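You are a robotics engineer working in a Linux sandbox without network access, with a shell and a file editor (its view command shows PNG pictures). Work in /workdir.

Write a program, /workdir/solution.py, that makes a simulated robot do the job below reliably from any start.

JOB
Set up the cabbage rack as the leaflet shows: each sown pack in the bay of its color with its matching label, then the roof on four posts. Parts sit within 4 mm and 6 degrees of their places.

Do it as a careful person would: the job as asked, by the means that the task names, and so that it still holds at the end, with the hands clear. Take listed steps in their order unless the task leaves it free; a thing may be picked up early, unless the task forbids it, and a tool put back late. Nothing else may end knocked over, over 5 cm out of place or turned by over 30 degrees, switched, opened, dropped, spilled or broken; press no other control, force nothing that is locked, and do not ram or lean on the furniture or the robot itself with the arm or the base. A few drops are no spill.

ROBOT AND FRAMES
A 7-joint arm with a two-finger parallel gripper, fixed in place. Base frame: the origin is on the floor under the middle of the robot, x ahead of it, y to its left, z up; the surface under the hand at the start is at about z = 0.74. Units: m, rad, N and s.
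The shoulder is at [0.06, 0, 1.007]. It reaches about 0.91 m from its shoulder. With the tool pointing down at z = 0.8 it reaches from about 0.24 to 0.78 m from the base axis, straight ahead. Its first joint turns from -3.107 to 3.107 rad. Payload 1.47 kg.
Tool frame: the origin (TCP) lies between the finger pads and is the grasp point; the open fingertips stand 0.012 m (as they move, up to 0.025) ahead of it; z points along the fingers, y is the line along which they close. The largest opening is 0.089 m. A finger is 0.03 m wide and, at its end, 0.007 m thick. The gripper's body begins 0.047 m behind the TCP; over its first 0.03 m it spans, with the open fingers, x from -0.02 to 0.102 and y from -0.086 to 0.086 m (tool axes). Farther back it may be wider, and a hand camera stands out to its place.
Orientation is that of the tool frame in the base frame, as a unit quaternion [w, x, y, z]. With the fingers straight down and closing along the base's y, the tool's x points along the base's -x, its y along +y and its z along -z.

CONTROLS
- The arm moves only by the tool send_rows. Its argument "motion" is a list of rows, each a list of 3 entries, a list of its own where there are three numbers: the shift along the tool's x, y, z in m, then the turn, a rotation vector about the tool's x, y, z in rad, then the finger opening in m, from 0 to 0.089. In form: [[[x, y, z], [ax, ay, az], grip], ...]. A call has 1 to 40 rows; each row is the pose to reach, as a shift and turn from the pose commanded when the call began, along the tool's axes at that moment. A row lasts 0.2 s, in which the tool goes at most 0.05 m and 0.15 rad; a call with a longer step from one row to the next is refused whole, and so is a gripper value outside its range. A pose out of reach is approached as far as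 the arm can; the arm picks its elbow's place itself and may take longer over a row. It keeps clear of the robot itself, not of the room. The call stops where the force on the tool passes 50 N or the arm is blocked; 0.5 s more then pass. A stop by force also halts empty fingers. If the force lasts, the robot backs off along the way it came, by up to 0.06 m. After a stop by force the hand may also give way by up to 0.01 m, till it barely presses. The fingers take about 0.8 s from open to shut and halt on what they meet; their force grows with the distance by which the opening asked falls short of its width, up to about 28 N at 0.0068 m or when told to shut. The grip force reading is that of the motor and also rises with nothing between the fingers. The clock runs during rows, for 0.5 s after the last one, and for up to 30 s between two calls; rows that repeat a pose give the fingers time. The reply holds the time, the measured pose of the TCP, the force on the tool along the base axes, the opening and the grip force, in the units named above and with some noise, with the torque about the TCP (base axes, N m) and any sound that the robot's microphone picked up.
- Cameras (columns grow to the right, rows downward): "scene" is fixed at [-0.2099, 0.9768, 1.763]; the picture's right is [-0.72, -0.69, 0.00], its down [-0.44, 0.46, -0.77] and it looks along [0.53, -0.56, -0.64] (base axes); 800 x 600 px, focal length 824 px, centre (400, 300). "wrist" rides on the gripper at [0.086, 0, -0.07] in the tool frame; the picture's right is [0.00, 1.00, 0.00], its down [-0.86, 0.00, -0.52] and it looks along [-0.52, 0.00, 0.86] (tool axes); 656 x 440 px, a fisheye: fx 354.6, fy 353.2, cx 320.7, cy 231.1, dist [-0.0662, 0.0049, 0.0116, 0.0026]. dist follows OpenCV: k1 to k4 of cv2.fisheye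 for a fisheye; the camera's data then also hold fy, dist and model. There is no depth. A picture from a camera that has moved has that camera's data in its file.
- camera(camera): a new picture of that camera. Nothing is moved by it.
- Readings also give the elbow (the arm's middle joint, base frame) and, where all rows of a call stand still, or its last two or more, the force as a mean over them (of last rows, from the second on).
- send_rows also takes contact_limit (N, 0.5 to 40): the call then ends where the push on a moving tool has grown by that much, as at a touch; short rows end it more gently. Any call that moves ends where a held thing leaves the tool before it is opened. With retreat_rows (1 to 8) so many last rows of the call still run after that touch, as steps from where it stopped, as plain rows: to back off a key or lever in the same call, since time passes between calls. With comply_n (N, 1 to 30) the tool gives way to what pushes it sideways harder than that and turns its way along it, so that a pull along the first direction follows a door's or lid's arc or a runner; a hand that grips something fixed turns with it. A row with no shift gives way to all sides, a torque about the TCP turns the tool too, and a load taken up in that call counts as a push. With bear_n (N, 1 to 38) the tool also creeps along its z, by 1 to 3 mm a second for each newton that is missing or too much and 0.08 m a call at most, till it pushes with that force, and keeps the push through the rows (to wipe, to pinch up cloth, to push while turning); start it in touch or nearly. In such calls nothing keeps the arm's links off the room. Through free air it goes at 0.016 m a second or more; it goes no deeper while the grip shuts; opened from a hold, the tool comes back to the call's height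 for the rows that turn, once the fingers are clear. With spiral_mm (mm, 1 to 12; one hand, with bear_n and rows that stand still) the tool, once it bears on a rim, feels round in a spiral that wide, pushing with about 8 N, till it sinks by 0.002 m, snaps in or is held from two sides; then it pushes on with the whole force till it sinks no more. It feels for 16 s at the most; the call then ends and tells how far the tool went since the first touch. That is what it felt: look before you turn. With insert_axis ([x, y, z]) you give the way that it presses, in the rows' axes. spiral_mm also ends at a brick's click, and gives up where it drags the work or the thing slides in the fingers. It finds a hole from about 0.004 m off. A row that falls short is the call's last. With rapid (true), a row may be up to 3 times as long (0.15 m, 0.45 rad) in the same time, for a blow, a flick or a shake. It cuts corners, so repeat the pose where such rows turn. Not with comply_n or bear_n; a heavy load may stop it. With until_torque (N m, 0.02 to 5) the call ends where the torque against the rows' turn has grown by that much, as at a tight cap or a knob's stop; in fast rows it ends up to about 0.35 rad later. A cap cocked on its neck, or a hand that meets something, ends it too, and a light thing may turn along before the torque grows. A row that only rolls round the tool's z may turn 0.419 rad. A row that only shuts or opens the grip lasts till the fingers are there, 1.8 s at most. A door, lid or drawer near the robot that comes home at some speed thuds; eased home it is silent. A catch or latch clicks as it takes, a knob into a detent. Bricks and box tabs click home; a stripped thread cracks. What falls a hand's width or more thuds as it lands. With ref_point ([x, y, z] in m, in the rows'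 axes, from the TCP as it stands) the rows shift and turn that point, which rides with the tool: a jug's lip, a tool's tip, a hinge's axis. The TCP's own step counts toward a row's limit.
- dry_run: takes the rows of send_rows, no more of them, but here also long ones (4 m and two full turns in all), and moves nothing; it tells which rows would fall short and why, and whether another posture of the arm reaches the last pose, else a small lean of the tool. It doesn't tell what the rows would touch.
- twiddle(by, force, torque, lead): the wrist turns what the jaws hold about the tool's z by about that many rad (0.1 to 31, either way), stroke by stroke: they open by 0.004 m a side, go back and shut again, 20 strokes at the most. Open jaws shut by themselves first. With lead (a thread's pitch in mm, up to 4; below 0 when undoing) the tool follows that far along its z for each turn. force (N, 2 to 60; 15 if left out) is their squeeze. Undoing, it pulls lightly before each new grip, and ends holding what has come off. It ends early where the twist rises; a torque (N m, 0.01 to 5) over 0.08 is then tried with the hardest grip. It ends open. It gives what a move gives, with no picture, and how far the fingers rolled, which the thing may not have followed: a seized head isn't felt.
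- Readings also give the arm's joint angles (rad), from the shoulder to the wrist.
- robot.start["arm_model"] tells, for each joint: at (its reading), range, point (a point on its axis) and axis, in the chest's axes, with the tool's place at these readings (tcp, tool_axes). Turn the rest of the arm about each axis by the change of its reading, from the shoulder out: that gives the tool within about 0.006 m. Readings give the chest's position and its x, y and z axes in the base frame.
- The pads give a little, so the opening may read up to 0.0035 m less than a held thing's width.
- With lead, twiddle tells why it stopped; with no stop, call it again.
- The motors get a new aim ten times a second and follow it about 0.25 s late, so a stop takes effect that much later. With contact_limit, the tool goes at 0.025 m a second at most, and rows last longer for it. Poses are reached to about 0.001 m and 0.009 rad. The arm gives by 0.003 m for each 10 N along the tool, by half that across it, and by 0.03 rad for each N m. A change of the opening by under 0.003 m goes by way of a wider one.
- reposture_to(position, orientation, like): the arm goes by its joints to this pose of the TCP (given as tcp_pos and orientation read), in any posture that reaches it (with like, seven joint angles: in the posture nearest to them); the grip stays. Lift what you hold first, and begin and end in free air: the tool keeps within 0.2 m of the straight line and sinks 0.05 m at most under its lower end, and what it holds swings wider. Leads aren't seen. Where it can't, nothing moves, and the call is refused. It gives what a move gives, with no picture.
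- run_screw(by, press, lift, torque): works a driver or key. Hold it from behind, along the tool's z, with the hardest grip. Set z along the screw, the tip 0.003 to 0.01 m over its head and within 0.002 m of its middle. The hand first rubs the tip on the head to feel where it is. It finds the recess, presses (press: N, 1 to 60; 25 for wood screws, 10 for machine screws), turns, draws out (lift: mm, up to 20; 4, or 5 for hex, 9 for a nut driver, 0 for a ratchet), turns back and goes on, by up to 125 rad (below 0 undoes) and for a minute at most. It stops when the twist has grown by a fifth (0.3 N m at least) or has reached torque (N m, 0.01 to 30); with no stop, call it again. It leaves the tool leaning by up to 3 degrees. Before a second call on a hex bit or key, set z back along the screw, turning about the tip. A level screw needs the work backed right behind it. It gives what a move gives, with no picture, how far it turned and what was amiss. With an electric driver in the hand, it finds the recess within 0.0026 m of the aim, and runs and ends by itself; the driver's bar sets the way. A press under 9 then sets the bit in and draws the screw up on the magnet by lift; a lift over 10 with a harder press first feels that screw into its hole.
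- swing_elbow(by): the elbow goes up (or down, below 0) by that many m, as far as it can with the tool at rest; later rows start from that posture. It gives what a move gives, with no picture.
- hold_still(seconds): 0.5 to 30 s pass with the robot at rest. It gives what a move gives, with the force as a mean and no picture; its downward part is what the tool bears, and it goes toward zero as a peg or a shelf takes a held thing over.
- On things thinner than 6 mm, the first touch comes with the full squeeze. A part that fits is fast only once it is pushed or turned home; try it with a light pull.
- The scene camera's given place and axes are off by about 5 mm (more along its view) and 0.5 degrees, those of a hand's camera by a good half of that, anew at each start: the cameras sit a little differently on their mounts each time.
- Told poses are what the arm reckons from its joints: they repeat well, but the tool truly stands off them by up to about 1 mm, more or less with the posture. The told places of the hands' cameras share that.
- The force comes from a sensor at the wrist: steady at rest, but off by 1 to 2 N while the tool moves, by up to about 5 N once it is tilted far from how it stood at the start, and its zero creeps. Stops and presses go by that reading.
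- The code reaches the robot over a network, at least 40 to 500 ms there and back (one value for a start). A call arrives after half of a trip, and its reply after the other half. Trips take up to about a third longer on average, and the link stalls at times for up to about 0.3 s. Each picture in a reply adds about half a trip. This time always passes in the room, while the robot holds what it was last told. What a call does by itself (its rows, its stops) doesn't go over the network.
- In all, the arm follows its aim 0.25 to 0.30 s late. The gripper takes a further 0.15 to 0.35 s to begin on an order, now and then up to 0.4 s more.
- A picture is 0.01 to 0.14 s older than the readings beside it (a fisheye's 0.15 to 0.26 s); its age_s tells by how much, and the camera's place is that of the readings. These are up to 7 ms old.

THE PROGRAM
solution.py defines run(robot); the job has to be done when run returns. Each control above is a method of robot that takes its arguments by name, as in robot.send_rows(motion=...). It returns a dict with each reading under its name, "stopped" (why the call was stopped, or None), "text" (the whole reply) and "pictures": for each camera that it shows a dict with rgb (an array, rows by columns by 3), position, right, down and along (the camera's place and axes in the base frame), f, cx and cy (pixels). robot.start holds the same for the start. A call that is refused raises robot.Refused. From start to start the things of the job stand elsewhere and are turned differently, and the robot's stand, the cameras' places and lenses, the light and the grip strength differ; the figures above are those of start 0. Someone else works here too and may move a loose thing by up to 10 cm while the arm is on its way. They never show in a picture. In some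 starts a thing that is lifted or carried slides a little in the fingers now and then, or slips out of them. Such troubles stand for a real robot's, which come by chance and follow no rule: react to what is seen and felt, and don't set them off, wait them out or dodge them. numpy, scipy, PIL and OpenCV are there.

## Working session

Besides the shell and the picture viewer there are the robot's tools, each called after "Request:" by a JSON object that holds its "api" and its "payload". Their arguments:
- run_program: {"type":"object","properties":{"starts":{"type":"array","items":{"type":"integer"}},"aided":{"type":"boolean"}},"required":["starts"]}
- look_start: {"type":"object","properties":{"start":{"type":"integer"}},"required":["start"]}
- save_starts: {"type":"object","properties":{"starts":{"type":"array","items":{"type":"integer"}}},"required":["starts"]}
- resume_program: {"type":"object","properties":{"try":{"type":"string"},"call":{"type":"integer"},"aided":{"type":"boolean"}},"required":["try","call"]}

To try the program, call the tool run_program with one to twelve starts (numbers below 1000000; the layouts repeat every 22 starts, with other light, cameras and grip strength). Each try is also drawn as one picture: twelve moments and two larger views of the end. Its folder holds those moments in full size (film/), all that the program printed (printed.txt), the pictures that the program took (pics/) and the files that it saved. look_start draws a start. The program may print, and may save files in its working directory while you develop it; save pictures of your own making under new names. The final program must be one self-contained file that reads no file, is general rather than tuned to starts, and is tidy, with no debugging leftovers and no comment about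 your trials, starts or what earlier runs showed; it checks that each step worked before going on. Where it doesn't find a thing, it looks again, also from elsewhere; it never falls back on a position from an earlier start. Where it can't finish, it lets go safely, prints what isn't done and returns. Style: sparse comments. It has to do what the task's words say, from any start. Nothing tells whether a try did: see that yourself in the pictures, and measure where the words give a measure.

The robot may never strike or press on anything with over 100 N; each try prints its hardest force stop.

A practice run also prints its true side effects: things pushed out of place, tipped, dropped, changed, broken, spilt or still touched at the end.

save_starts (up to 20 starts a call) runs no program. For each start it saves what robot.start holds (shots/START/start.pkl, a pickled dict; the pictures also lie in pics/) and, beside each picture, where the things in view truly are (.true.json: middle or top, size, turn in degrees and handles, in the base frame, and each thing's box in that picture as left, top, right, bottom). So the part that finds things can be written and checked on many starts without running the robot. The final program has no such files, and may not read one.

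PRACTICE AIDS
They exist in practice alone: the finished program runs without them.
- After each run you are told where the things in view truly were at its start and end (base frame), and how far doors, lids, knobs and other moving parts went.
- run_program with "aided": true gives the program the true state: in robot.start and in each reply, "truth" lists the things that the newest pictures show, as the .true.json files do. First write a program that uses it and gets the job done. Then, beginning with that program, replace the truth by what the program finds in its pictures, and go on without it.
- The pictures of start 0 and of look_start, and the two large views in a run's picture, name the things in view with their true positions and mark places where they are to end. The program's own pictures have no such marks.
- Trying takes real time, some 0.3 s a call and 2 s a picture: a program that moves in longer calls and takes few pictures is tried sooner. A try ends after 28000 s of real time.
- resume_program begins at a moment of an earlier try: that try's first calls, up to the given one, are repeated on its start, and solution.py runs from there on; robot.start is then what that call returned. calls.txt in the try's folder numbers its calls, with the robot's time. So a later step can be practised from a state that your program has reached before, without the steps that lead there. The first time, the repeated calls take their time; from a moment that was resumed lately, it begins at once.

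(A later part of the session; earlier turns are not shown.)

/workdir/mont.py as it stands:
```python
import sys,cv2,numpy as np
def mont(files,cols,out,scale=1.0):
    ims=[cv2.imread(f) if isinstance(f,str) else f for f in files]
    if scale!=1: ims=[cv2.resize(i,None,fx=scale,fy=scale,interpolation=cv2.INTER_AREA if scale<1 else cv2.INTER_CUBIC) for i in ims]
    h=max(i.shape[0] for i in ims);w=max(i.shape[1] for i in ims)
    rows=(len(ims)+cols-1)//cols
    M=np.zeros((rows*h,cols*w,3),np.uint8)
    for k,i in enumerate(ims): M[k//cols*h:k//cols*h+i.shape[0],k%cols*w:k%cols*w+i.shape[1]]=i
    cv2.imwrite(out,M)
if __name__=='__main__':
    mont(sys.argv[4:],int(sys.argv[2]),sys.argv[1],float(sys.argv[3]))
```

```bash
cd /workdir && cat src/p4_steps.py; cat src/dev.py
```

```text
# ---------------------------------------------------------------- the job

# How far a part may have slid in the fingers, along and about the tool's axes.
SLIDE = np.array([0.008, 0.0004, 0.012, 0.01, 0.25, 0.01])
PECKS = [(0, 0), (1, 0), (-1, 0), (0, 1), (0, -1), (2, 0), (-2, 0)]
PATIENCE, MOST_STEPS, MOST_THINKING = 48, 160, 1500


class Job(Planner):
    def __init__(self, robot):
        super().__init__(robot)
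        self.done, self.prepared = set(), set()
        self.doubts, self.shown, self.last_shown, self.upset, self.origin = 0, False, None, False, None

    # ---- taking

    def confirm(self, name, view):
        """Updates the pose of a part that is about to be taken; tells whether it was seen."""
        if name in self.fallen:
            pose, likeness = find_near(name, [self.for_finding(name, view)], self.at[name], 0.002 * LEVEL_WAY)
            note('   confirm', name, likeness, (pose.p - self.at[name].p) * 1000, off_truth(name, pose))  # DEV
            if likeness > 0.3:
                self.at[name] = pose
            return likeness > 0.3
        return self.measure(self.on[name][0] if name in self.on else name, view)

    def lose(self, name):
        self.done.discard(name)
        self.lost[name] = self.forget(name)

    def pick(self, names):
        arm, fallen = self.arm, [name for name in names if name in self.fallen]
        # Taking other packs first makes room for a fallen one, unless that is in their way.
        urgent = any(name not in PACKS or (abs(self.at['rack'].local(self.at[name].p)[:2]) < (0.25, 0.14)).all() for name in fallen)
        grasp = self.choose(fallen) or self.choose([name for name in names if name not in fallen and not urgent])
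        if grasp is None:
            return self.nudge((fallen or names)[0])
        name, before = grasp.name, self.at[grasp.name]
        back = standoff(grasp.hand, before(SHAPES[kind(name)]))
        arm.set_grip(self.can_take(grasp, before, self.obstacles(name), 0.001))
        self.failed.append(grasp.hand)
        self.travel(backed(grasp.hand, back))
        self.failed.pop()
        view = self.look()
        if not self.confirm(name, view):
            return self.locate(self.on[name][0], 0.36) if name in self.on else self.lose(name)
        self.glance(view, self.on[name][0] if name in self.on else name)
        pose = self.at[name]
        grasp = grasp._replace(hand=pose @ before.inverse() @ grasp.hand)
        opening = self.can_take(grasp, pose, self.obstacles(name), 0.001)
        if opening and pose.distance(before) < 0.01 and pose.angle(before) < 8 * DEG:
            arm.set_grip(opening)
            arm.move(backed(grasp.hand, back - 0.012))
            self.take(grasp)

    def take(self, grasp):
        arm, name, pose, opening = self.arm, grasp.name, self.at[grasp.name], self.arm.grip
        away = arm.aim
        if arm.feel(grasp.hand.p - arm.aim.p, 5) and not (grasp.touch and arm.pose.distance(grasp.hand) < 0.005):
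            trouble = 'the fingers met something on the way to the ' + name
        elif name in STANDING and name not in self.fallen and not (
                self.measure(name, self.look()) and self.at[name].distance(pose) < 0.005 and self.at[name].angle(pose) < 5 * DEG):
            trouble = 'the %s is not where it was' % name
        else:
            if grasp.touch:
                arm.feel(-(OVER_FLOOR + 0.004) * UP, 3, 0.0015)
            arm.set_grip(grasp.grip.squeeze)
            note('   gripped', name, arm.gap, arm.force, (arm.pose.p - grasp.hand.p) * 1000)  # DEV
            trouble = None if self.holds(grasp.grip) and arm.gap < 1.5 * grasp.width + 0.002 else 'the fingers missed the ' + name
        if trouble:
            self.failed.append(grasp.hand)
            arm.set_grip(opening)
            arm.move(away, step=0.012)
            if name in self.fallen:
                self.lose(name)
            raise Setback(trouble)
        rise = LIFT if name in self.on or name in self.fallen else 0.03
        self.held = Hold(name, self.between_pads(arm.pose.inverse() @ self.forget(name), grasp.grip), grasp.grip)
        self.misses, self.doubts, self.shown, self.upset, self.origin = 0, 0, False, False, pose
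        sabotage(self)  # DEV
        arm.shift(rise * UP, 0.009)

    @staticmethod
    def between_pads(pose, grip):
        """A part's pose in the hand once the pads have squared it and brought it to their middle."""
        axis = max((pose.R @ axis for axis in grip.axes), key=lambda axis: axis @ Y)
        pad = (fingertip(grip.width) - PAD) * UP
        pose = Pose(pad, turn_between(axis, Y)) @ pose.shifted(-pad)
        return pose.shifted(-pose(grip.points[0])[1] * Y)

    def holds(self, grip):
        return self.arm.gap > max(0.4 * grip.width, grip.squeeze + 0.0012)

    def check_hold(self):
        name, inhand, grip = self.held
        if not self.holds(grip):
            raise Setback('the %s has left the fingers' % name)
        slid = POST_SHAFT - inhand.local([0, 0, fingertip(0)])[2]
        if name in POSTS and self.arm.gap < 0.8 * grip.width and slid > 0.012:
            self.held = Hold(name, inhand @ Pose(-(slid + 0.004) * UP), grip)
            raise Setback('the %s has slid down to its tenon' % name)

    def nudge(self, name):
        """Pushes or draws a part that the fingers cannot get round into the open."""
        arm, before = self.arm, self.at[name]
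        hand, on_top, by = self.plan_nudge(name)
        note('   nudge', name, hand.p, tool_angles(hand.R) / DEG, on_top, by)  # DEV
        self.failed.append(hand)
        arm.set_grip(0.0)
        self.travel(hand.shifted(0.04 * UP))
        if self.confirm(name, self.look()) and self.at[name].distance(before) < 0.01:
            touched = arm.feel(-(0.04 + 0.01 * on_top) * UP, 3, 0.003)
            if touched == on_top and arm.pose.p[2] < hand.p[2] + 0.01:
                self.at[name] = self.at[name].shifted(by)
                if on_top:
                    arm.follow(4 * [arm.aim] + arm.route([arm.aim.shifted(by)], 0.006), bear_n=12, insert_axis=(-UP @ arm.aim.R).tolist())
                else:
                    arm.feel(by + 0.006 * unit(by), 7, 0.004)
                arm.follow(arm.route([arm.aim.shifted(0.025 * UP - 0.008 * unit(by))], 0.008))
                arm.settle()
            arm.shift(0.03 * UP)
        self.lose(name)

    # ---- the part in the hand

    def hand_for(self, pose):
        return pose @ self.held.pose.inverse()

    def note_load(self, pose):
        self.held = self.held._replace(pose=self.arm.pose.inverse() @ pose)

    def slid(self, views, spread=SLIDE):
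        hand = self.arm.pose
        return find_near(self.held.name, views, self.load, spread, hand.R, self.load.local(hand([0, 0, PAD])))[0]

    def see_load(self):
        """Measures how the load sits in the fingers; gives the picture with it blanked out, or None if that took a trip."""
        self.check_hold()
        name, view, load = self.held.name, self.look(), self.load
        if held_blind(name, self.held.pose):
            pose, sure = load, True
        elif name in STANDING:
            pose, sure = self.fit_load(view)
        elif name in POSTS:
            pose, quality = fit([view], post_model(), load, np.array([0.001, 0.001, 0.001, 0.05, 0.05, 1e-5]), 0.008, load.local(self.arm.pose.p))
            sure = quality > 0.3 and pose.distance(load) < (0.008 if self.shown else 0.004)
            note('   held post', quality, (pose.p - load.p) * 1000, off_truth(name, pose))  # DEV
        elif abs(self.held.pose.R[1, 1]) > 0.5:
            # A label that is held by its faces shows only its edge: that tells whether it has slid, but not how.
            pose, sure = load, abs(label_end(view, name, load, self.arm.pose.p)) < 0.0055
            note('   held label', label_end(view, name, load, self.arm.pose.p) * 1000, off_truth(name, load))  # DEV
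        else:
            pose, sure = self.fit_label(view)
        if sure:
            self.note_load(pose)
        elif self.doubts < 3:
            return self.show_load()
        return self.without_load(view)

    def fit_load(self, view):
        """The pose of a held pack or roof by its edges, and whether that is sure."""
        name, load = self.held.name, self.load
        model, pivot = self.model(name), load.local(self.arm.pose.p)
        starts = [load]
        for _ in range(2):
            fits = [fit([view], model, start, LOOSE, pivot=pivot) for start in starts]
            quality, score, pose = max(((q, agreement(view, model, pose), pose) for pose, q in fits), key=lambda f: f[0] + f[1])
            note('   held', name, quality, score, load.local(pose.p) * 1000, turn_vector(load.R.T @ pose.R) / DEG, off_truth(name, pose))  # DEV
            if quality > 0.65 and score > 0.8 and len(starts) == 1:
                break
            found = self.slid([view], SLIDE + (0, 0.003, 0, 0.12, 0, 0.12))
            starts = [pose, found] + ([found @ Pose(np.zeros(3), turn(np.pi * UP))] if name in PACKS else [])
        return pose, quality > 0.5 and score > 0.6

    def fit_label(self, view):
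        """The same for a label that is held by its edges."""
        load = self.load
        model, pivot = self.model(self.held.name), load.local(self.arm.pose([0, 0, 0.025]))
        fits = [fit([view], model, start, np.array([0.001, 0.001, 0.003, 0.1, 0.02, 0.03]), 0.004, pivot) for start in (load, self.slid([view]))]
        pose, quality = max(fits, key=lambda f: f[1])
        note('   held label by edges', [f[1] for f in fits], (pose.p - load.p) * 1000, pose.tilt / DEG, off_truth(self.held.name, load), off_truth(self.held.name, pose))  # DEV
        return pose, quality > 0.45

    def scene_view(self, grey=None, fix=np.zeros(6)):
        picture = self.robot.camera(camera='scene')['pictures']['scene']
        grey = bench_grey(picture['rgb']) if grey is None else grey
        return View(picture, grey, fix, self.arm.pose, self.arm.gap), grey

    def show_load(self):
        """Holds the load side on to the scene camera, which sees what the hand's camera cannot tell."""
        name, rack, model = self.held.name, self.at['rack'], self.model('rack')
        self.doubts += 1
        before, grey = self.scene_view()
        side, obstacles, options = heading_of(before.camera.p - rack.p), self.obstacles(), []
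        lean = lean_of(turn_between(self.load.R[:, 2], UP) @ self.arm.pose.R)
        skin = Skin(name, 900, np.zeros(3))
        material = skin.patches[0][0]
        for x, y, z, sign in itertools.product(span(-0.3, 0.3, 0.1), (-0.25, -0.18, -0.1), (0.1, 0.17), (-1, 1)):
            hand = Pose(rack([x, y, z]), tool(side + sign * np.pi / 2, np.clip(lean, -0.5, 0.5)))
            hand = hand.shifted(-hand.R @ self.held.pose.p)
            load = hand @ self.held.pose
            behind = before.share(material, load(3 * SHAPES[kind(name)] - 2 * centre_of(name)))
            if comfortable(hand, 2.6) and self.room(hand, obstacles) > 0.025 and not np.isnan(behind):
                hidden = max(hidden_by_arm(hand, load.p, before.camera.p), -0.03)
                tried = self.doubts > 1 and hand.distance(self.last_shown) < 0.15
                options.append((10 * hidden + 2 * behind + tried + hand.distance(self.arm.pose), len(options), hand))
        if not options:
            raise Setback('no place to show the ' + name)
        self.last_shown = min(options)[-1]
        self.travel(self.last_shown)
        self.check_hold()
        scene, _ = self.scene_view(grey)
        scene.expected[..., 1] = 1 - cv2.dilate(before.material(material), np.ones((3, 3)))
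        seen, _ = search(before, model, rack.p, 0.04, rack.yaw + np.arange(-2, 3) * DEG)
        fix = np.r_[0, 0, 0, turn_vector(turn_between(unit(before.told.local(seen.p)), unit(before.told.local(rack.p))))]
        quality = fit([before, scene], model, rack, np.full(6, 1e-4), 0.008, fix=fix)[1]
        pose = self.slid([self.look(), scene], 1.3 * SLIDE)
        likeness = skin.likeness([scene], pose)
        note('   shown', quality, fix * 1000, likeness, self.load.local(pose.p) * 1000, turn_vector(self.arm.pose.R.T @ pose.R @ self.load.R.T @ self.arm.pose.R) / DEG, off_truth(name, self.load), off_truth(name, pose))  # DEV
        if quality > 0.3 and likeness > 0.3:
            self.note_load(pose)
            self.shown = True

    # ---- placing

    def bring(self, pose):
        """Carries the load to a pose; it comes from above, as it may have slid on the way."""
        hand = self.hand_for(pose)
        self.travel(within_reach(hand.shifted((SAG[kind(self.held.name)] - SAG['pack']) * UP), min(0.004, spare_reach(hand))))
        self.check_hold()
        if self.arm.aim.distance(hand) > 0.005:
            self.arm.move(hand)

    def carry(self):
        self.check_hold()
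        name, inhand, _ = self.held
        if self.upset:
            self.upset = False
            return self.see_load() if name in STANDING else self.show_load()
        seat = self.misses < 3 and self.way_in(name, inhand, self.arm.gap, self.obstacles(), self.arm.aim)
        self.put_in(name, seat) if seat else self.put_down(name)

    def lower(self, to, stages):
        """Lowers the load through (height over `to`, force, step) till it touches; gives that height, or None."""
        for height, limit, step in stages:
            if self.arm.feel((to.p[2] + height - self.load.p[2]) * UP, limit, step):
                self.check_hold()
                note('   lowered', (self.load.p - to.p) * 1000, self.arm.force, self.arm.gap)  # DEV
                return self.load.p[2] - to.p[2]
        note('   no touch')  # DEV

    def release(self, pose):
        arm, name = self.arm, self.held.name
        opening = access(arm.pose.shifted(0.003 * UP), arm.gap, self.obstacles())
        arm.set_grip(opening[1] if opening[0] > 0 else arm.gap + 0.0055)
        self.held = None
        self.at[name] = pose
        arm.shift(-standoff(arm.pose, pose(SHAPES[kind(name)])) * arm.aim.R[:, 2], 0.012)

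    def put_down(self, name):
        if name in PACKS and self.see_load() is None:
            return
        place = self.free_place()
        self.bring(place.shifted(HOVER * UP))
        view = self.see_load() if name in STANDING else self.without_load(self.look())
        if view is None or self.load.angle(place) > 5 * DEG:
            return
        self.glance(view)
        if box_distance(place, corners_of(SIZES[kind(name)])[None], self.obstacles()) < 0.006:
            return
        self.arm.move(self.hand_for(place.shifted(0.02 * UP)))
        self.lower(place, ((0.006, 3, 0.005), (-0.025, 3, 0.0012)))
        self.release(place)
        if name not in STANDING or place.tilt > DEG:
            self.fallen.add(name)
        if not self.confirm(name, self.look()):
            self.lose(name)

    def put_in(self, name, seat):
        arm, socket = self.arm, SOCKETS[kind(name)]
        carrier, before = self.seat(name)
        self.bring(seat.shifted((socket.depth + HOVER) * UP - socket.before * before.R[:, 1]))
        expected, view = self.load, self.see_load()
        if view is None:
            return
        if not self.measure('rack', view) and (name, 'rack') not in self.prepared:
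            self.prepared.add((name, 'rack'))
            return self.locate('rack', 0.42)
        if name in LABELS:
            self.place(carrier, self.check_seated(carrier, view) or self.at[carrier])
        seat = self.seat(name)[1] @ before.inverse() @ seat
        if seat.distance(before) > 0.01 or self.load.distance(expected) > 0.01 or self.load.angle(seat) > 6 * DEG:
            return
        arm.move(self.hand_for(seat.shifted((socket.depth + HOVER - 0.008) * UP)))
        stages = ((socket.depth + 0.005, 4, 0.005), (socket.depth - 0.009, 4, 0.0015), (0.006, socket.touch, 0.005), (-0.012, socket.touch, 0.0012))
        ahead = heading_vector(tool_angles(arm.aim.R)[0])
        for along, across in PECKS:
            by = (seat.p - self.load.p) * (1, 1, 0) + 0.0022 * (along * ahead + across * np.cross(UP, ahead))
            if np.linalg.norm(by) > 0.0005:
                arm.shift(by)
            height = self.lower(seat, stages)
            if height is not None and height < socket.depth - 0.008:
                self.release(seat)
                self.mount(name, seat)
                return self.verify(name, [self.look()] if name in STANDING else [])
            if height is None or abs(height - socket.depth) > 0.005 or (name in LABELS and not self.shown):
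                break
            arm.shift((socket.depth + 0.005 - height) * UP)
        self.misses += 1
        arm.shift((seat.p[2] + socket.depth + HOVER - self.load.p[2]).clip(0.015) * UP, 0.008)
        self.prepared.discard((name, 'rack'))
        self.locate('rack', 0.42) if name in STANDING or self.misses > 1 else self.show_load()

    # ---- checking

    def mount(self, name, seat):
        carrier = self.seat(name)[0]
        self.on[name] = carrier, self.at[carrier].inverse() @ seat
        self.place(name, seat)
        self.fallen.discard(name)
        self.done.add(name)

    def seated(self, name, pose):
        seat, centre = self.seat(name)[1], centre_of(name)
        turned = min(pose.angle(Pose(seat.p, seat.R @ turn(angle * DEG * UP))) for angle in SOCKETS[kind(name)].turns)
        off, tilt = {'label': (0.007, 14 * DEG), 'post': (0.005, 9 * DEG)}.get(kind(name), (0.005, 5 * DEG))
        return np.linalg.norm(pose(centre) - seat(centre)) < off and turned < tilt

    def check_seated(self, name, view):
        """The pose of a part if a picture shows it in its seat."""
        if name in POSTS:
            pose, quality = find_near(name, [self.for_finding(name, view)], self.at[name], np.array([0.0015] * 3 + [0.03] * 3))
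        else:
            pose, quality = fit([view], self.model(name), self.at[name], LOOSE / 3, 0.005, (1 + (name in STANDING)) * centre_of(name))
        note('   seated', name, quality, self.seat(name)[1].local(pose(centre_of(name)) - centre_of(name)) * 1000, pose.tilt / DEG, self.seated(name, pose), off_truth(name, pose))  # DEV
        return pose if quality > (0.3 if name in POSTS else 0.5) and self.seated(name, pose) else None

    def verify(self, name, views):
        """Makes sure that a part is in its seat, by the given pictures or by new ones from two sides."""
        rack = self.at['rack']
        point, height, backs = self.at[name](1.4 * centre_of(name)), 0.19, (-0.11, 0.11)
        if name not in PACKS + LABELS:
            point, height, backs = rack.p + 0.1 * UP, 0.28, (0.0, 0.14)
        closer = (self.look_at(point, height, back, rack.yaw + np.pi / 2) for back in backs)
        if not any(self.check_seated(name, view) for view in itertools.chain(views, closer)):
            self.lose(name)

    def find_again(self, name):
        seat = self.seat(name)[1]
        if self.lost[name].distance(seat) > 0.001 and np.hypot(*(self.lost[name].p - seat.p)[:2]) < 0.02:
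            del self.lost[name]
            self.mount(name, seat)
            return self.verify(name, [])
        self.at[name], fallen = self.hunt(name, [seat, self.origin or seat])
        del self.lost[name]
        if self.seated(name, self.at[name]):
            self.mount(name, seat)
        elif fallen:
            self.fallen.add(name)

    def read_labels(self):
        """Finds out which label stands where in their block."""
        for _ in range(3):
            block = self.at['label block']
            heading = min(block.yaw + np.pi / 2, block.yaw - np.pi / 2, key=lambda h: abs(wrap(h - azimuth(block.p))))
            view = self.look_at(block.p + 0.06 * UP, 0.2, -0.09, heading)
            if not self.measure('label block', view):
                self.locate('label block')
            elif self.at['label block'].distance(block) < 0.02:
                break
        block = self.at['label block']
        faces = [block(lattice(x + span(-0.012, 0.012, 0.001), 0, span(0.04, 0.108, 0.002))) for x in LABEL_SEATS]
        for name, k in match_colours([view], faces, LABELS).items():
            self.place(name, block @ Pose([LABEL_SEATS[k], 0, BLOCK_FLOOR]))

    def inspect(self):
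        """Looks over all that is set up, before the roof hides it."""
        views = [self.locate('rack', 0.4)]
        views.append(self.look_at(self.at['rack'].p + 0.06 * UP, 0.3, 0.16, self.at['rack'].yaw + np.pi / 2))
        for name in PARTS[:-1]:
            self.verify(name, views[::1 if name in PACKS else -1])

    def prepare(self, what):
        {'label': self.read_labels, 'post': lambda: self.locate('post block', 0.36), 'roof': self.inspect}[what]()
        self.prepared.add(what)

    def next_step(self):
        if self.ground is None:
            return self.get_to_know,
        if self.held:
            return self.carry,
        if self.lost:
            return self.find_again, next(iter(self.lost))
        left = [name for name in PARTS if name not in self.done]
        if left and left[0] not in PACKS and kind(left[0]) not in self.prepared:
            return self.prepare, kind(left[0])
        if left:
            alike = [name for name in left if kind(name) == kind(left[0])]
            return self.pick, sorted(alike, key=lambda name: radius(self.at[name].p))

    def recover(self):
        """After a setback: notes what has left the fingers, and gets clear of whatever the hand touches."""
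        arm = self.arm
        arm.settle()
        if self.held and not self.holds(self.held.grip):
            note('LOST', self.held.name, self.load.p)  # DEV
            self.lost[self.held.name], self.held = self.load, None
        elif self.held:
            self.misses, self.upset = self.misses + 1, True
        clear = within_reach(arm.pose.shifted(0.04 * UP))
        for _ in range(2):
            if arm.pose.p[2] < min(1.05, clear.p[2] - 0.01):
                arm.follow(arm.route([clear], 0.012))
        if self.ground is not None:
            self.glance(self.without_load(self.look()))

    def complete(self):
        """Works till all is done or nothing helps any more; gives the last trouble."""
        most, strain, trouble = 0, 0, None
        for _ in timely(range(MOST_STEPS), MOST_THINKING):
            if not self.next_step() or strain >= PATIENCE:
                break
            step, *what = self.next_step()
            checkpoint(self, step.__name__, *what)  # DEV
            try:
                self.limber_up()
                step(*what)
            except (Setback, self.robot.Refused) as caught:
                note('SETBACK', caught)  # DEV
                strain, trouble = strain + (12 if step == self.find_again else 3), caught
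                self.recover()
            most, strain = max(most, len(self.done)), 0 if len(self.done) > most else strain + 1
        return trouble

    def withdraw(self):
        """Sets down what is still held and takes the hand away."""
        arm = self.arm
        for attempt in range(6):
            try:
                if not self.held:
                    return self.go_up()
                if attempt < 3:
                    self.put_down(self.held.name)
                elif arm.feel((TABLE - arm.pose.p[2]) * UP, 4) and self.load(SHAPES[kind(self.held.name)])[:, 2].min() < TABLE + 0.08:
                    self.release(self.load)
            except (Setback, self.robot.Refused):
                self.recover()


def run(robot):
    job = Job(robot)
    restore(job)  # DEV
    trouble = job.complete()
    job.withdraw()
    left = [name for name in PARTS if name not in job.done]
    print('Not done: %s (%s).' % (', '.join(left), trouble) if left else 'The cabbage rack is set up.')


import pickle, traceback, time
_LOG, _TRUTH, _NOTES, _T = [], [], [], [0]
def _fmt(v):
    if isinstance(v, np.ndarray): return '[' + ' '.join(('%.3f' if np.abs(v).max(initial=0) < 1.2 and len(v) == 3 and abs(v[2]) > .7 and False else '%.3g') % x for x in np.round(v, 4).ravel()) + ']'
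    if isinstance(v, (float, np.floating)): return '%.3g' % v
    if isinstance(v, list) and v and isinstance(v[0], float): return _fmt(np.array(v))
    return str(v)[:220]
def note(*a):
    _NOTES.append('%d %.0fs ' % (len(_LOG) + _N0[0], _T[0]) + ' '.join(_fmt(v) for v in a))
def off_truth(name, pose):
    full, h = {'rack': ('rack base', .02), 'roof': ('rack roof', .017), 'post': ('roof post', .103), 'post block': ('post block', .02), 'label block': ('label block', .018),
               'pack': (colour_of(name) + ' cell pack', .029), 'label': (colour_of(name) + ' stake label', .05)}[kind(name)]
    c = pose([0, 0, h]); T = [t for t in _TRUTH if t['name'] == full]
    if not T: return ''
    t = min(T, key=lambda t: np.linalg.norm(c - t['centre']))
    return 'T[%.1f %.1f %.1f y%.1f t%d]' % (*((c - t['centre']) * 1000), wrap(2 * (pose.yaw - t['yaw'] * DEG)) / 2 / DEG, t['tilt']) + ('' if abs(pose.tilt / DEG - t['tilt']) < 1.5 else '!tilt%.0f' % (pose.tilt / DEG))
_STATES, _RESUME = [], None
def _src(v):
    if isinstance(v, Pose): return 'Pose(%s, %s)' % (_src(v.p), _src(v.R))
    if isinstance(v, np.ndarray): return 'np.array(%r, "%s")' % (v.tolist(), v.dtype)
    if hasattr(v, '_fields'): return type(v).__name__ + '(' + ', '.join(map(_src, v)) + ')'
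    if isinstance(v, dict): return '{' + ', '.join(_src(k) + ': ' + _src(x) for k, x in v.items()) + '}'
    if isinstance(v, (list, tuple, set)): return type(v).__name__ + '([' + ', '.join(map(_src, v)) + '])'
    return repr(v.item() if isinstance(v, np.generic) else v)
def checkpoint(job, *what):
    note('STEP', *what)
    _STATES.append('%d %s' % (len(_LOG) + _N0[0], _src([{k: v for k, v in o.__dict__.items() if k not in ('robot', 'arm')} for o in (job, job.arm)])))
def restore(job):
    if _RESUME: job.__dict__.update(_RESUME[0]); job.arm.__dict__.update(_RESUME[1])
_N0 = [0]
_DROPS = {}
_ARMED = []
def sabotage(job):
    # _DROPS: {kind or name: [rows after the lift begins, or None], ...}, one entry for each first lift
    name = job.held.name; plan = _DROPS.get(kind(name), []); _ARMED.clear()
    if name not in _DROPS.setdefault('seen', []) and plan:
        _DROPS['seen'].append(name); k = plan.pop(0)
        if k is not None: _ARMED[:] = [k, job.arm.gap + .012]
def _plan_drops(robot):
    if not _SABOTAGE: return
    rng = np.random.default_rng(int(robot.start['pictures']['wrist']['rgb'].astype(int).sum()) + _SEED if 'wrist' in robot.start.get('pictures', {}) else _SEED)
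    for what, (of, count) in _SABOTAGE.items():
        plan = [None] * of
        for k in rng.choice(of, int(count + rng.random()), replace=False): plan[k] = int(rng.integers(*_ROWS))
        _DROPS[what] = plan
    note('DROPS', _DROPS)
_SABOTAGE, _SEED, _ROWS = {}, 0, (5, 26)
class _Spy:
    def __init__(s, robot): s._r = robot; s.start = robot.start; s.Refused = robot.Refused
    def __getattr__(s, name):
        f = getattr(s._r, name)
        def call(**kw):
            if time.time() - _LIMIT[2] > _LIMIT[0] or len(_LOG) > _LIMIT[1]: _late()
            if _ARMED and name == 'send_rows':
                rows = kw['motion']; k = _ARMED[0]; _ARMED[0] -= len(rows)
                if 'contact_limit' in kw: _ARMED.clear()
                elif k < len(rows):
                    wide = _ARMED[1]; _ARMED.clear(); note('SABOTAGE row', k, 'of', len(rows))
                    call(motion=rows[:max(k - 1, 0)] + [[r[0], r[1], wide] for r in rows[max(k - 1, 0):k + 3]])
                    r = call(motion=3 * [[[0, 0, 0], [0, 0, 0], rows[0][2]]]); return {**r, 'stopped': 'sabotage'}
            r = f(**kw); c = dict(r); _T[0] = r.get('t', _T[0])
            if r.get('truth'): _TRUTH[:] = r['truth'] if isinstance(r['truth'], list) else r['truth']['things']
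            c['pictures'] = {k: {**p, 'rgb': cv2.imencode('.png', p['rgb'])[1]} for k, p in r.get('pictures', {}).items()}
            _LOG.append((name, kw, c))
            if any('sound' in k or 'heard' in k for k in r): note('   SOUND', [v for k, v in r.items() if 'sound' in k or 'heard' in k])
            return r
        return call
_run = run
class _Late(BaseException): pass
_LIMIT = [2100, 800]; PATIENCE = 30
def _late(*a): raise _Late('out of time')
def run(robot):
    t0 = time.process_time(); _LIMIT.append(time.time())
    try:
        import signal; signal.signal(signal.SIGALRM, _late); signal.alarm(_LIMIT[0] + 60)
    except Exception as e: note('no alarm', e)
    try:
        _plan_drops(robot); _run(_Spy(robot))
    except (Exception, _Late) as e:
        _LIMIT[:2] = 1e9, 1e9
        note('CRASH', repr(e), [(f.name, f.lineno) for f in traceback.extract_tb(e.__traceback__)][3:]); print('CRASH', repr(e)); open('crash.txt', 'w').write(traceback.format_exc())
        _Spy(robot).camera(camera='wrist'); _Spy(robot).camera(camera='scene')
    finally:
        try: signal.alarm(0)
        except Exception: pass
        import resource; note('rss', resource.getrusage(0).ru_maxrss // 1024, 'real', time.time() - _LIMIT[2])
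        note('cpu', time.process_time() - t0)
        pickle.dump((robot.start, _LOG), open('log.pkl', 'wb')); open('states.txt', 'w').write('\n'.join(_STATES)); open('notes.txt', 'w').write('\n'.join(_NOTES) + '\n')
```

```bash
cd /workdir && cat src/p1z_skin.py; cat lg.py summ.sh off.py th4.py
```

```text
# ---------------------------------------------------------------- parts in any pose

RANDOM = np.random.default_rng(0)


def facets_of(what):
    """A part's faces, each as four corners that go round anticlockwise as seen from outside."""
    def ring(hx, hy, z, y=0.0):
        return np.array([(-hx, y - hy, z), (hx, y - hy, z), (hx, y + hy, z), (-hx, y + hy, z)])

    def walls(low, high):
        return [np.array([low[k - 1], low[k], high[k], high[k - 1]]) for k in range(len(low))]

    def solid(low, high):
        return walls(low, high) + [high, low[::-1]]

    hx, hy, h = np.array(SIZES[what]) * (0.5, 0.5, 1)
    if what == 'pack':
        cells = [solid(ring(hx - PACK_TAPER, hx - PACK_TAPER, 0, y), ring(hx, hx, h, y)) for y in CELL_PITCH * np.arange(-1, 2)]
        return [cell[k] for cell in cells for k in (0, 2, 4, 5)] + [cells[0][1], cells[2][3]]
    if what == 'label':
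        return walls(ring(0.004, hy, 0), ring(hx, hy, 0.012)) + solid(ring(hx, hy, 0.012), ring(hx, hy, h))[:5]
    if what == 'post':
        return walls(circle(hx, 0, 12), circle(hx, POST_SHAFT, 12)) + walls(circle(0.005, POST_SHAFT, 6), circle(0.004, h, 6))
    return solid(ring(hx, hy, 0), ring(hx, hy, h)) + solid(ring(BAR_SIZE[0] / 2, hy, h), ring(BAR_SIZE[0] / 2, hy, BAR_SIZE[2]))[:5]


def painted(name, points, areas):
    """Which points of a part are of which material; the first is the one that it is best known by."""
    x, y, z = points.T
    top, colour = unit(areas)[:, 2] > 0.9, colour_of(name)
    if kind(name) == 'pack':
        soil = top & (abs(x) < 0.0185) & (abs(y - CELL_PITCH * np.round(y / CELL_PITCH)) < 0.0185)
        slot = soil & (abs(y - SLOT_Y) < 0.0062)
        return {colour: ~soil | slot, 'soil': soil & ~slot}
    if kind(name) == 'label':
        patch = (abs(x) < 0.009) & (z > 0.041) & (z < 0.093)
        return {colour: ~patch, colour + ' patch': patch}
    if kind(name) == 'post':
        return {'post': z > -1}
    panel = top & (abs(x) < 0.135) & (abs(y) < 0.057) & (z < 0.02)
    return {'panel': panel & (abs(x) > 0.01), 'timber': ~panel}


def cell_of(points):
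    return tuple(np.clip(points[..., k] / 0.005 + 250, 0, 499).astype(int) for k in (0, 1))


def relief_of(points, ground):
    """A height map of things, which is below 0 well outside the outline `ground`."""
    relief = np.full((500, 500), -1, np.float32)
    hull = np.int32(cell_of(ground)[::-1]).transpose(1, 2, 0)
    cv2.polylines(cv2.fillConvexPoly(relief, hull, 0), [hull], True, 0, 70)
    np.maximum.at(relief, cell_of(points), points[:, 2])
    return cv2.dilate(relief, np.ones((5, 5)))


class Skin:
    """Points spread over a part, to judge many poses at once; a pose is here the place of `pivot` and a rotation."""

    def __init__(self, name, count, pivot):
        facets = facets_of(kind(name))
        sizes = np.array([np.linalg.norm(np.cross(c - a, d - b)) for a, b, c, d in facets])
        points, areas = [], []
        for (a, b, c, d), n in zip(facets, np.ceil(count * sizes / sizes.sum()).astype(int)):
            u, v = (np.arange(n)[:, None] + 0.5) / n, (np.arange(n)[:, None] + len(points)) * 0.618034 % 1
            if np.linalg.norm(b - a) < np.linalg.norm(d - a):
                u, v = v, u
            warp = a - b + c - d
            points.append(a + u * (b - a) + v * (d - a) + u * v * warp)
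            areas.append(np.cross(b - a + v * warp, d - a + u * warp) / n)
        points, areas = np.vstack(points), np.vstack(areas)
        self.pivot, self.corners = pivot, np.unique(np.vstack(facets), axis=0) - pivot
        self.patches = [(material, points[rows] - pivot, areas[rows]) for material, rows in painted(name, points, areas).items()]

    def pose(self, p, R):
        return Pose(p - R @ self.pivot, R)

    def start(self, *poses):
        return np.array([pose(self.pivot) for pose in poses]), np.array([pose.R for pose in poses])

    def lowest(self, p, R):
        return p[:, 2] + (R[:, 2] @ self.corners.T).min(axis=1)

    def afloat(self, p, R, relief):
        """By how much each pose stays over all that is on a height map."""
        at = p[:, None] + np.vstack([self.corners, self.patches[0][1][::4]]) @ R.transpose(0, 2, 1)
        return (at[..., 2] - relief[cell_of(at)]).min(axis=1)

    def judge(self, views, p, R):
        """For each pose, in pixels: the evidence for it, the most that there could be, and that with nothing in the way."""
        sums = np.zeros((3, len(p)))
        for view, (rank, (material, points, areas)) in itertools.product(views, enumerate(self.patches, 1)):
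            eye = np.einsum('nc,ncd->nd', view.camera.p - p, R)
            facing = eye @ areas.T - (points * areas).sum(axis=1)
            n, k = np.nonzero(facing > 0)
            at = (p[:, None] + points @ R.transpose(0, 2, 1))[n, k]
            distance, uv = np.linalg.norm(at - view.camera.p, axis=1), view.project(at)
            pixels = facing[n, k] * view.focal[0] ** 2 / distance ** 3
            depth, worth = sample(view.expected, uv).T[[0, rank]]
            seen = pixels * sample(view.clear, uv) * (distance < depth + 0.012)
            shown = sample(view.material(material), uv) - EVEN
            for row, values in zip(sums, (seen * np.minimum(shown, shown * worth), seen * worth * (1 - EVEN), pixels * (1 - EVEN))):
                row += np.bincount(n, values, len(p))
        return sums

    def likeness(self, views, pose):
        """Near 1 if the pictures show the part there, below 0 if they show that it is not."""
        evidence, most, whole = self.judge(views, *self.start(pose))[:, 0]
        return evidence / max(most, 0.35 * whole, 1.0)


def climb(merit, p, R, spread, rounds, axes=np.eye(3), brood=24):
    """Improves each of some poses by ever smaller random steps along and about the given axes; gives them best first."""
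    best = merit(p, R)
    for k in range(rounds):
        size = (len(p) * brood, 6)
        steps = RANDOM.normal(size=size) * spread * (RANDOM.random(size) < 0.6) * 0.15 ** (k / rounds + 0.5 * RANDOM.random((size[0], 1)))
        tried_p = np.repeat(p, brood, axis=0) + steps[:, :3] @ axes.T
        tried_R = Rotation.from_rotvec(steps[:, 3:] @ axes.T).as_matrix() @ np.repeat(R, brood, axis=0)
        merits = merit(tried_p, tried_R)
        rows = merits.reshape(-1, brood).argmax(axis=1) + brood * np.arange(len(p))
        better = merits[rows] > best
        p[better], R[better], best[better] = tried_p[rows][better], tried_R[rows][better], merits[rows][better]
    order = np.argsort(-best)
    return p[order], R[order], best[order]


ANY_WAY, LEVEL_WAY = np.array([1, 1, 1, 25, 25, 25]), np.array([1, 1, 0, 0, 0, 20])


def find_anyhow(name, views, centre, within, relief, guesses):
    """The pose, lying or leaning as it may, in which the pictures best show a part near `centre`."""
    coarse, fine = Skin(name, 160, centre_of(name)), Skin(name, 900, centre_of(name))
    places = RANDOM.uniform(-1, 1, (60000, 3)) * (within, within, 0.05) + (*centre[:2], TABLE + 0.05)
    places = places[relief[cell_of(places)] >= 0]
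    marks = [sample(v.material(coarse.patches[0][0]) * v.clear * v.expected[..., 1], v.project(places)) for v in views]
    places = places[RANDOM.choice(len(places), 9000, p=(weights := np.mean(marks, axis=0, dtype=float) ** 3 + 1e-9) / weights.sum())]
    rests = np.array([turn_between(up, UP) for group in RESTS[kind(name)] for up in group])
    R = Rotation.from_rotvec(np.outer(RANDOM.uniform(-np.pi, np.pi, 9000), UP)).as_matrix() @ RANDOM.choice(rests, 9000)
    R[6000:] = Rotation.from_quat(RANDOM.normal(size=(3000, 4))).as_matrix()
    p = places - np.einsum('ncd,nd->nc', R, RANDOM.choice(coarse.patches[0][1], 9000))
    p[:, 2] += np.where(np.arange(9000) < 3000, 1, coarse.lowest(p, R) < TABLE) * (TABLE - coarse.lowest(p, R))

    def merit(skin):
        def of(p, R):
            evidence, _, whole = skin.judge(views, p, R)
            height = skin.lowest(p, R) - TABLE
            unsupported = np.minimum(p[:, 2] - TABLE - HIGHEST_REST[kind(name)], skin.afloat(p, R, relief)) - 0.003
            return evidence - whole * (np.maximum(0.3 * height, -20 * height - 0.03) + 20 * np.maximum(unsupported, 0))
        return of

    best = np.argsort(-np.concatenate(list(map(merit(coarse), np.split(p, 9), np.split(R, 9)))))[:40]
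    p, R = (np.vstack([drawn[best], guessed]) for drawn, guessed in zip((p, R), coarse.start(*guesses)))
    p, R, _ = climb(merit(coarse), p, R, 0.015 * ANY_WAY, 12)
    flipped = [R[:2] @ turn(np.pi * axis) for axis in np.eye(3)]
    p, R, merits = climb(merit(fine), np.vstack([p[:4]] + 3 * [p[:2]]), np.vstack([R[:4]] + flipped), 0.006 * ANY_WAY, 10)
    p, R, merits = climb(merit(fine), p[:2], R[:2], 0.003 * ANY_WAY, 20)
    pose = fine.pose(p[0], R[0])
    flat = laid(name, pose, max(sum(RESTS[kind(name)], []), key=lambda up: up @ pose.R[2]))
    for start, way in ((on_bench(name, flat), LEVEL_WAY), (flat, LEVEL_WAY + np.eye(6)[2])):
        p, R, level = climb(merit(fine), *fine.start(start, start), 0.004 * way, 12)
        if level[0] > merits[0] - 0.04 * abs(merits[0]):
            pose = fine.pose(p[0], R[0])
            break
    return pose, fine.likeness(views, pose)


def find_leaflet(view, rack):
    """The leaflet's pose behind the rack, by its foot and its sides being lighter than what is beside them."""
    sides = [lattice((-LEAFLET_WIDTH / 2, LEAFLET_WIDTH / 2), *(k * LEAFLET_SLOPE[1:])) for k in span(0.03, 0.4, 0.04)]
    rim = np.vstack([lattice(span(-0.2, 0.2, 0.02), 0, 0), *sides])
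    inward = np.where(rim[:, 2:] > 0, -np.sign(rim[:, :1]) * X, unit(LEAFLET_SLOPE))

    def merit(p, R):
        light = [sample(view.value, view.project(p[:, None] + (rim + by * inward) @ R.transpose(0, 2, 1))) + 0.01
                 for by in (0.004, 0.008, -0.005, -0.012)]
        return np.clip(np.log(np.minimum(*light[:2]) / np.maximum(*light[2:])), -0.05, 0.15).mean(axis=1)

    p = rack(RANDOM.uniform((-0.25, 0.08, 0), (0.25, 0.3, 0), (15000, 3)))
    R = Rotation.from_rotvec(np.outer(rack.yaw + RANDOM.uniform(-0.4, 0.4, len(p)), UP)).as_matrix()
    best = np.argsort(-merit(p, R))[:40]
    p, R, _ = climb(merit, p[best], R[best], np.array([0.08, 0.01, 0, 0, 0, 0.04]), 20, rack.R)
    return Pose(p[0], R[0])


def find_near(name, views, pose, spread, axes=np.eye(3), pivot=None):
    """The pose near a given one in which the pictures best show a part."""
    skin = Skin(name, 900, centre_of(name) if pivot is None else pivot)
    p0, R0 = skin.start(pose)
    scale = 0.004 * skin.judge(views, p0, R0)[1, 0]

    def merit(p, R):
        strays = np.c_[(p - p0) @ axes, Rotation.from_matrix(R @ R0[0].T).as_rotvec() @ axes] / (spread + 1e-3 * spread.max())
        return skin.judge(views, p, R)[0] - scale * (strays ** 2).sum(axis=1)

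    p, R, _ = climb(merit, *skin.start(*6 * [pose]), 1.5 * spread, 8, axes)
    p, R, _ = climb(merit, p[:2], R[:2], 0.4 * spread, 14, axes)
    pose = skin.pose(p[0], R[0])
    return pose, skin.likeness(views, pose)


def label_end(view, name, pose, grip):
    """How far beyond its expected end a label reaches that is seen edge on and held at the point `grip`."""
    eye, normal = view.camera.p, pose.R[:, 1]
    outward = unit(np.cross(pose.p - eye, normal))
    outward *= np.sign((pose.p - grip) @ outward)
    end = max(pose(np.vstack(facets_of('label'))), key=lambda corner: unit(corner - eye) @ outward)
    ticks = span(-0.025, 0.025, 0.0005)
    uv = view.project(end + ticks[:, None, None] * outward + span(-0.006, 0.006, 0.0005)[:, None] * normal)
    shown, clear = sample(view.material(colour_of(name)), uv), sample(view.clear, uv).min(axis=1)
    return ticks[np.argmax(np.cumsum((shown[:, 6:-6].max(axis=1) - 0.3) * (1 - shown[:, [0, -1]].max(axis=1)) * clear))]


import pickle,cv2,numpy as np,sys
from mont import mont
def load(run):
    s,L=pickle.load(open(f'/workdir/runs/{run}/log.pkl','rb')); return s,L
def pic(L,n,cam='wrist'):
    p=L[n-1][2]['pictures'][cam]; return {**p,'rgb':cv2.imdecode(p['rgb'],1)}
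def truth(L,n):
    T={}
    for c in L[:n]:
        t=c[2].get('truth')
        if t:
            t=t if isinstance(t,list) else t['things']
            for name in {x['name'] for x in t}: T[name]=[x for x in t if x['name']==name]
    return T
if __name__=='__main__':
    s,L=load(sys.argv[1]); n0=int(open(f'/workdir/runs/{sys.argv[1]}/states.txt').read(10).split()[0])
    ns=[int(a)-n0 for a in sys.argv[2:] if a[0]!='x']; sc=[float(a[1:]) for a in sys.argv[2:] if a[0]=='x']
    fs=[]
    for i,n in enumerate(ns):
        p=L[n-1][2]['pictures']; k=list(p)[0]; cv2.imwrite(f'/workdir/tmp/_{i}.png',pic(L,n,k)['rgb'][...,::-1]); fs.append(f'/workdir/tmp/_{i}.png')
    import subprocess; subprocess.run(['python3','/workdir/mont.py','/workdir/tmp/a.png',str(2 if len(fs)<5 and not sc else 3),str(sc[0] if sc else 1.0 if len(fs)<5 else .66),*fs])
#!/bin/bash
# short summary of runs: ./summ.sh 012
for d in /workdir/runs/$1_start*; do echo "== $(basename $d)"; grep -E "${2:-CRASH|LOST|STOP|SETBACK|SOUND|tight|searched|cpu|reposture}" $d/notes.txt | cut -c1-${3:-260}; done
# offline helpers: the dev build's names, and views from a run's log
import sys; sys.path.insert(0,'/workdir')
exec(''.join(open('/workdir/src/'+f).read() for f in sorted(__import__('os').listdir('/workdir/src')) if f[0]=='p'))
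exec(open('/workdir/src/dev.py').read())
import lg
def hand_of(r):
    q=r['orientation']; return Pose(r['tcp_pos'],Rotation.from_quat([*q[1:],q[0]]).as_matrix())
class Run:
    def __init__(s,name,n0=0):
        s.start,s.L=lg.load(name); s.n0=n0
        s.states=[(int(l.split(' ',1)[0]),l.split(' ',1)[1]) for l in open(f'/workdir/runs/{name}/states.txt').read().split('\n')]
        s.n0=s.states[0][0]
    def reading(s,n): return next(c[2] for c in s.L[:n-s.n0][::-1] if 'tcp_pos' in c[2])
    def job(s,n):
        j=Job.__new__(Job); j.arm=Arm.__new__(Arm); a,b=eval([t for k,t in s.states if k<=n][-1]); j.__dict__.update(a); j.arm.__dict__.update(b)
        j.arm.read(s.reading(n)); _TRUTH[:]=sum(lg.truth(s.L,n-s.n0).values(),[]); return j
    def view(s,n):
        j=s.job(max(n,s.states[1][0]) if len(s.states)>1 and s.n0==0 else n); r=s.reading(n); return View(lg.pic(s.L,n-s.n0),j.grey,j.fix,hand_of(r),r['finger_gap'])
def draw(view,model,pose,out='/workdir/tmp/a.png',k=2):
    im=cv2.resize(np.clip(view.image*150,0,255).astype(np.uint8)[...,::-1],None,fx=k,fy=k)
    pts,n,at,found=find_edges(view,model,pose,0.001); uv=view.project(pose(pts)); good=found&(abs((uv*n).sum(1)-at)<1)
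    for p,g in zip(uv,good): cv2.circle(im,tuple(np.round((p+.5)*k-.5).astype(int).tolist()),1,(0,255,0) if g else (0,0,255),-1)
    if out: cv2.imwrite(out,im)
    return im
def show(views,name,pose,out='/workdir/tmp/a.png',k=2,half=130):
    ims=[]
    for v in views:
        im=np.clip(v.image*150,0,255).astype(np.uint8)[...,::-1].copy(); im[v.clear<.5]//=2
        c=v.project(pose(centre_of(name))); M=np.array([[k,0,half*k-c[0]*k],[0,k,half*k-c[1]*k]])
        im=cv2.warpAffine(im,M,(2*half*k,2*half*k))
        F=facets_of(kind(name))
        if kind(name)=='label': F=F+[np.array([(-.009,s*.001,.041),(.009,s*.001,.041),(.009,s*.001,.093),(-.009,s*.001,.093)])[::-s] for s in (-1,1)]
        for f in F:
            if (v.camera.p-pose(f[0]))@pose.R@np.cross(f[2]-f[0],f[3]-f[1])>0:
                pts=np.vstack([np.linspace(f[i-1],f[i],6) for i in range(4)]); uv=v.project(pose(pts))@M[:,:2].T+M[:,2]
                cv2.polylines(im,[np.round(uv).astype(np.int32)],True,(255,0,255),1)
        ims.append(im)
    if out: cv2.imwrite(out,np.hstack(ims))
    return np.hstack(ims)
from off import *
# hunts on recorded pictures: run name calls,calls ...
R=Run(sys.argv[1]); name=sys.argv[2]; ims=[]
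for a in sys.argv[3:]:
    calls=list(map(int,a.split(','))); j=R.job(calls[-1]); j.held=None; j.at.pop(name,None)
    vs=[j.for_finding(name,R.view(n)) for n in calls]
    c=np.mean([v.camera.p for v in vs],axis=0); t0=time.process_time()
    pose,l=find_anyhow(name,vs,c,.14 if len(calls)>1 else .33,relief_of(j.obstacles(),j.ground),[j.seat(name)[1]])
    print(calls,'%.2f'%l,np.round(pose(centre_of(name)),3),np.round(pose.R[:,2],2),off_truth(name,pose),'%.1fs'%(time.process_time()-t0))
    ims.append(show(vs[:1],name,pose,None,2,110))
ims+=[0*ims[0]]*(-len(ims)%3); cv2.imwrite('tmp/a.png',np.vstack([np.hstack(ims[k:k+3]) for k in range(0,len(ims),3)]))
```

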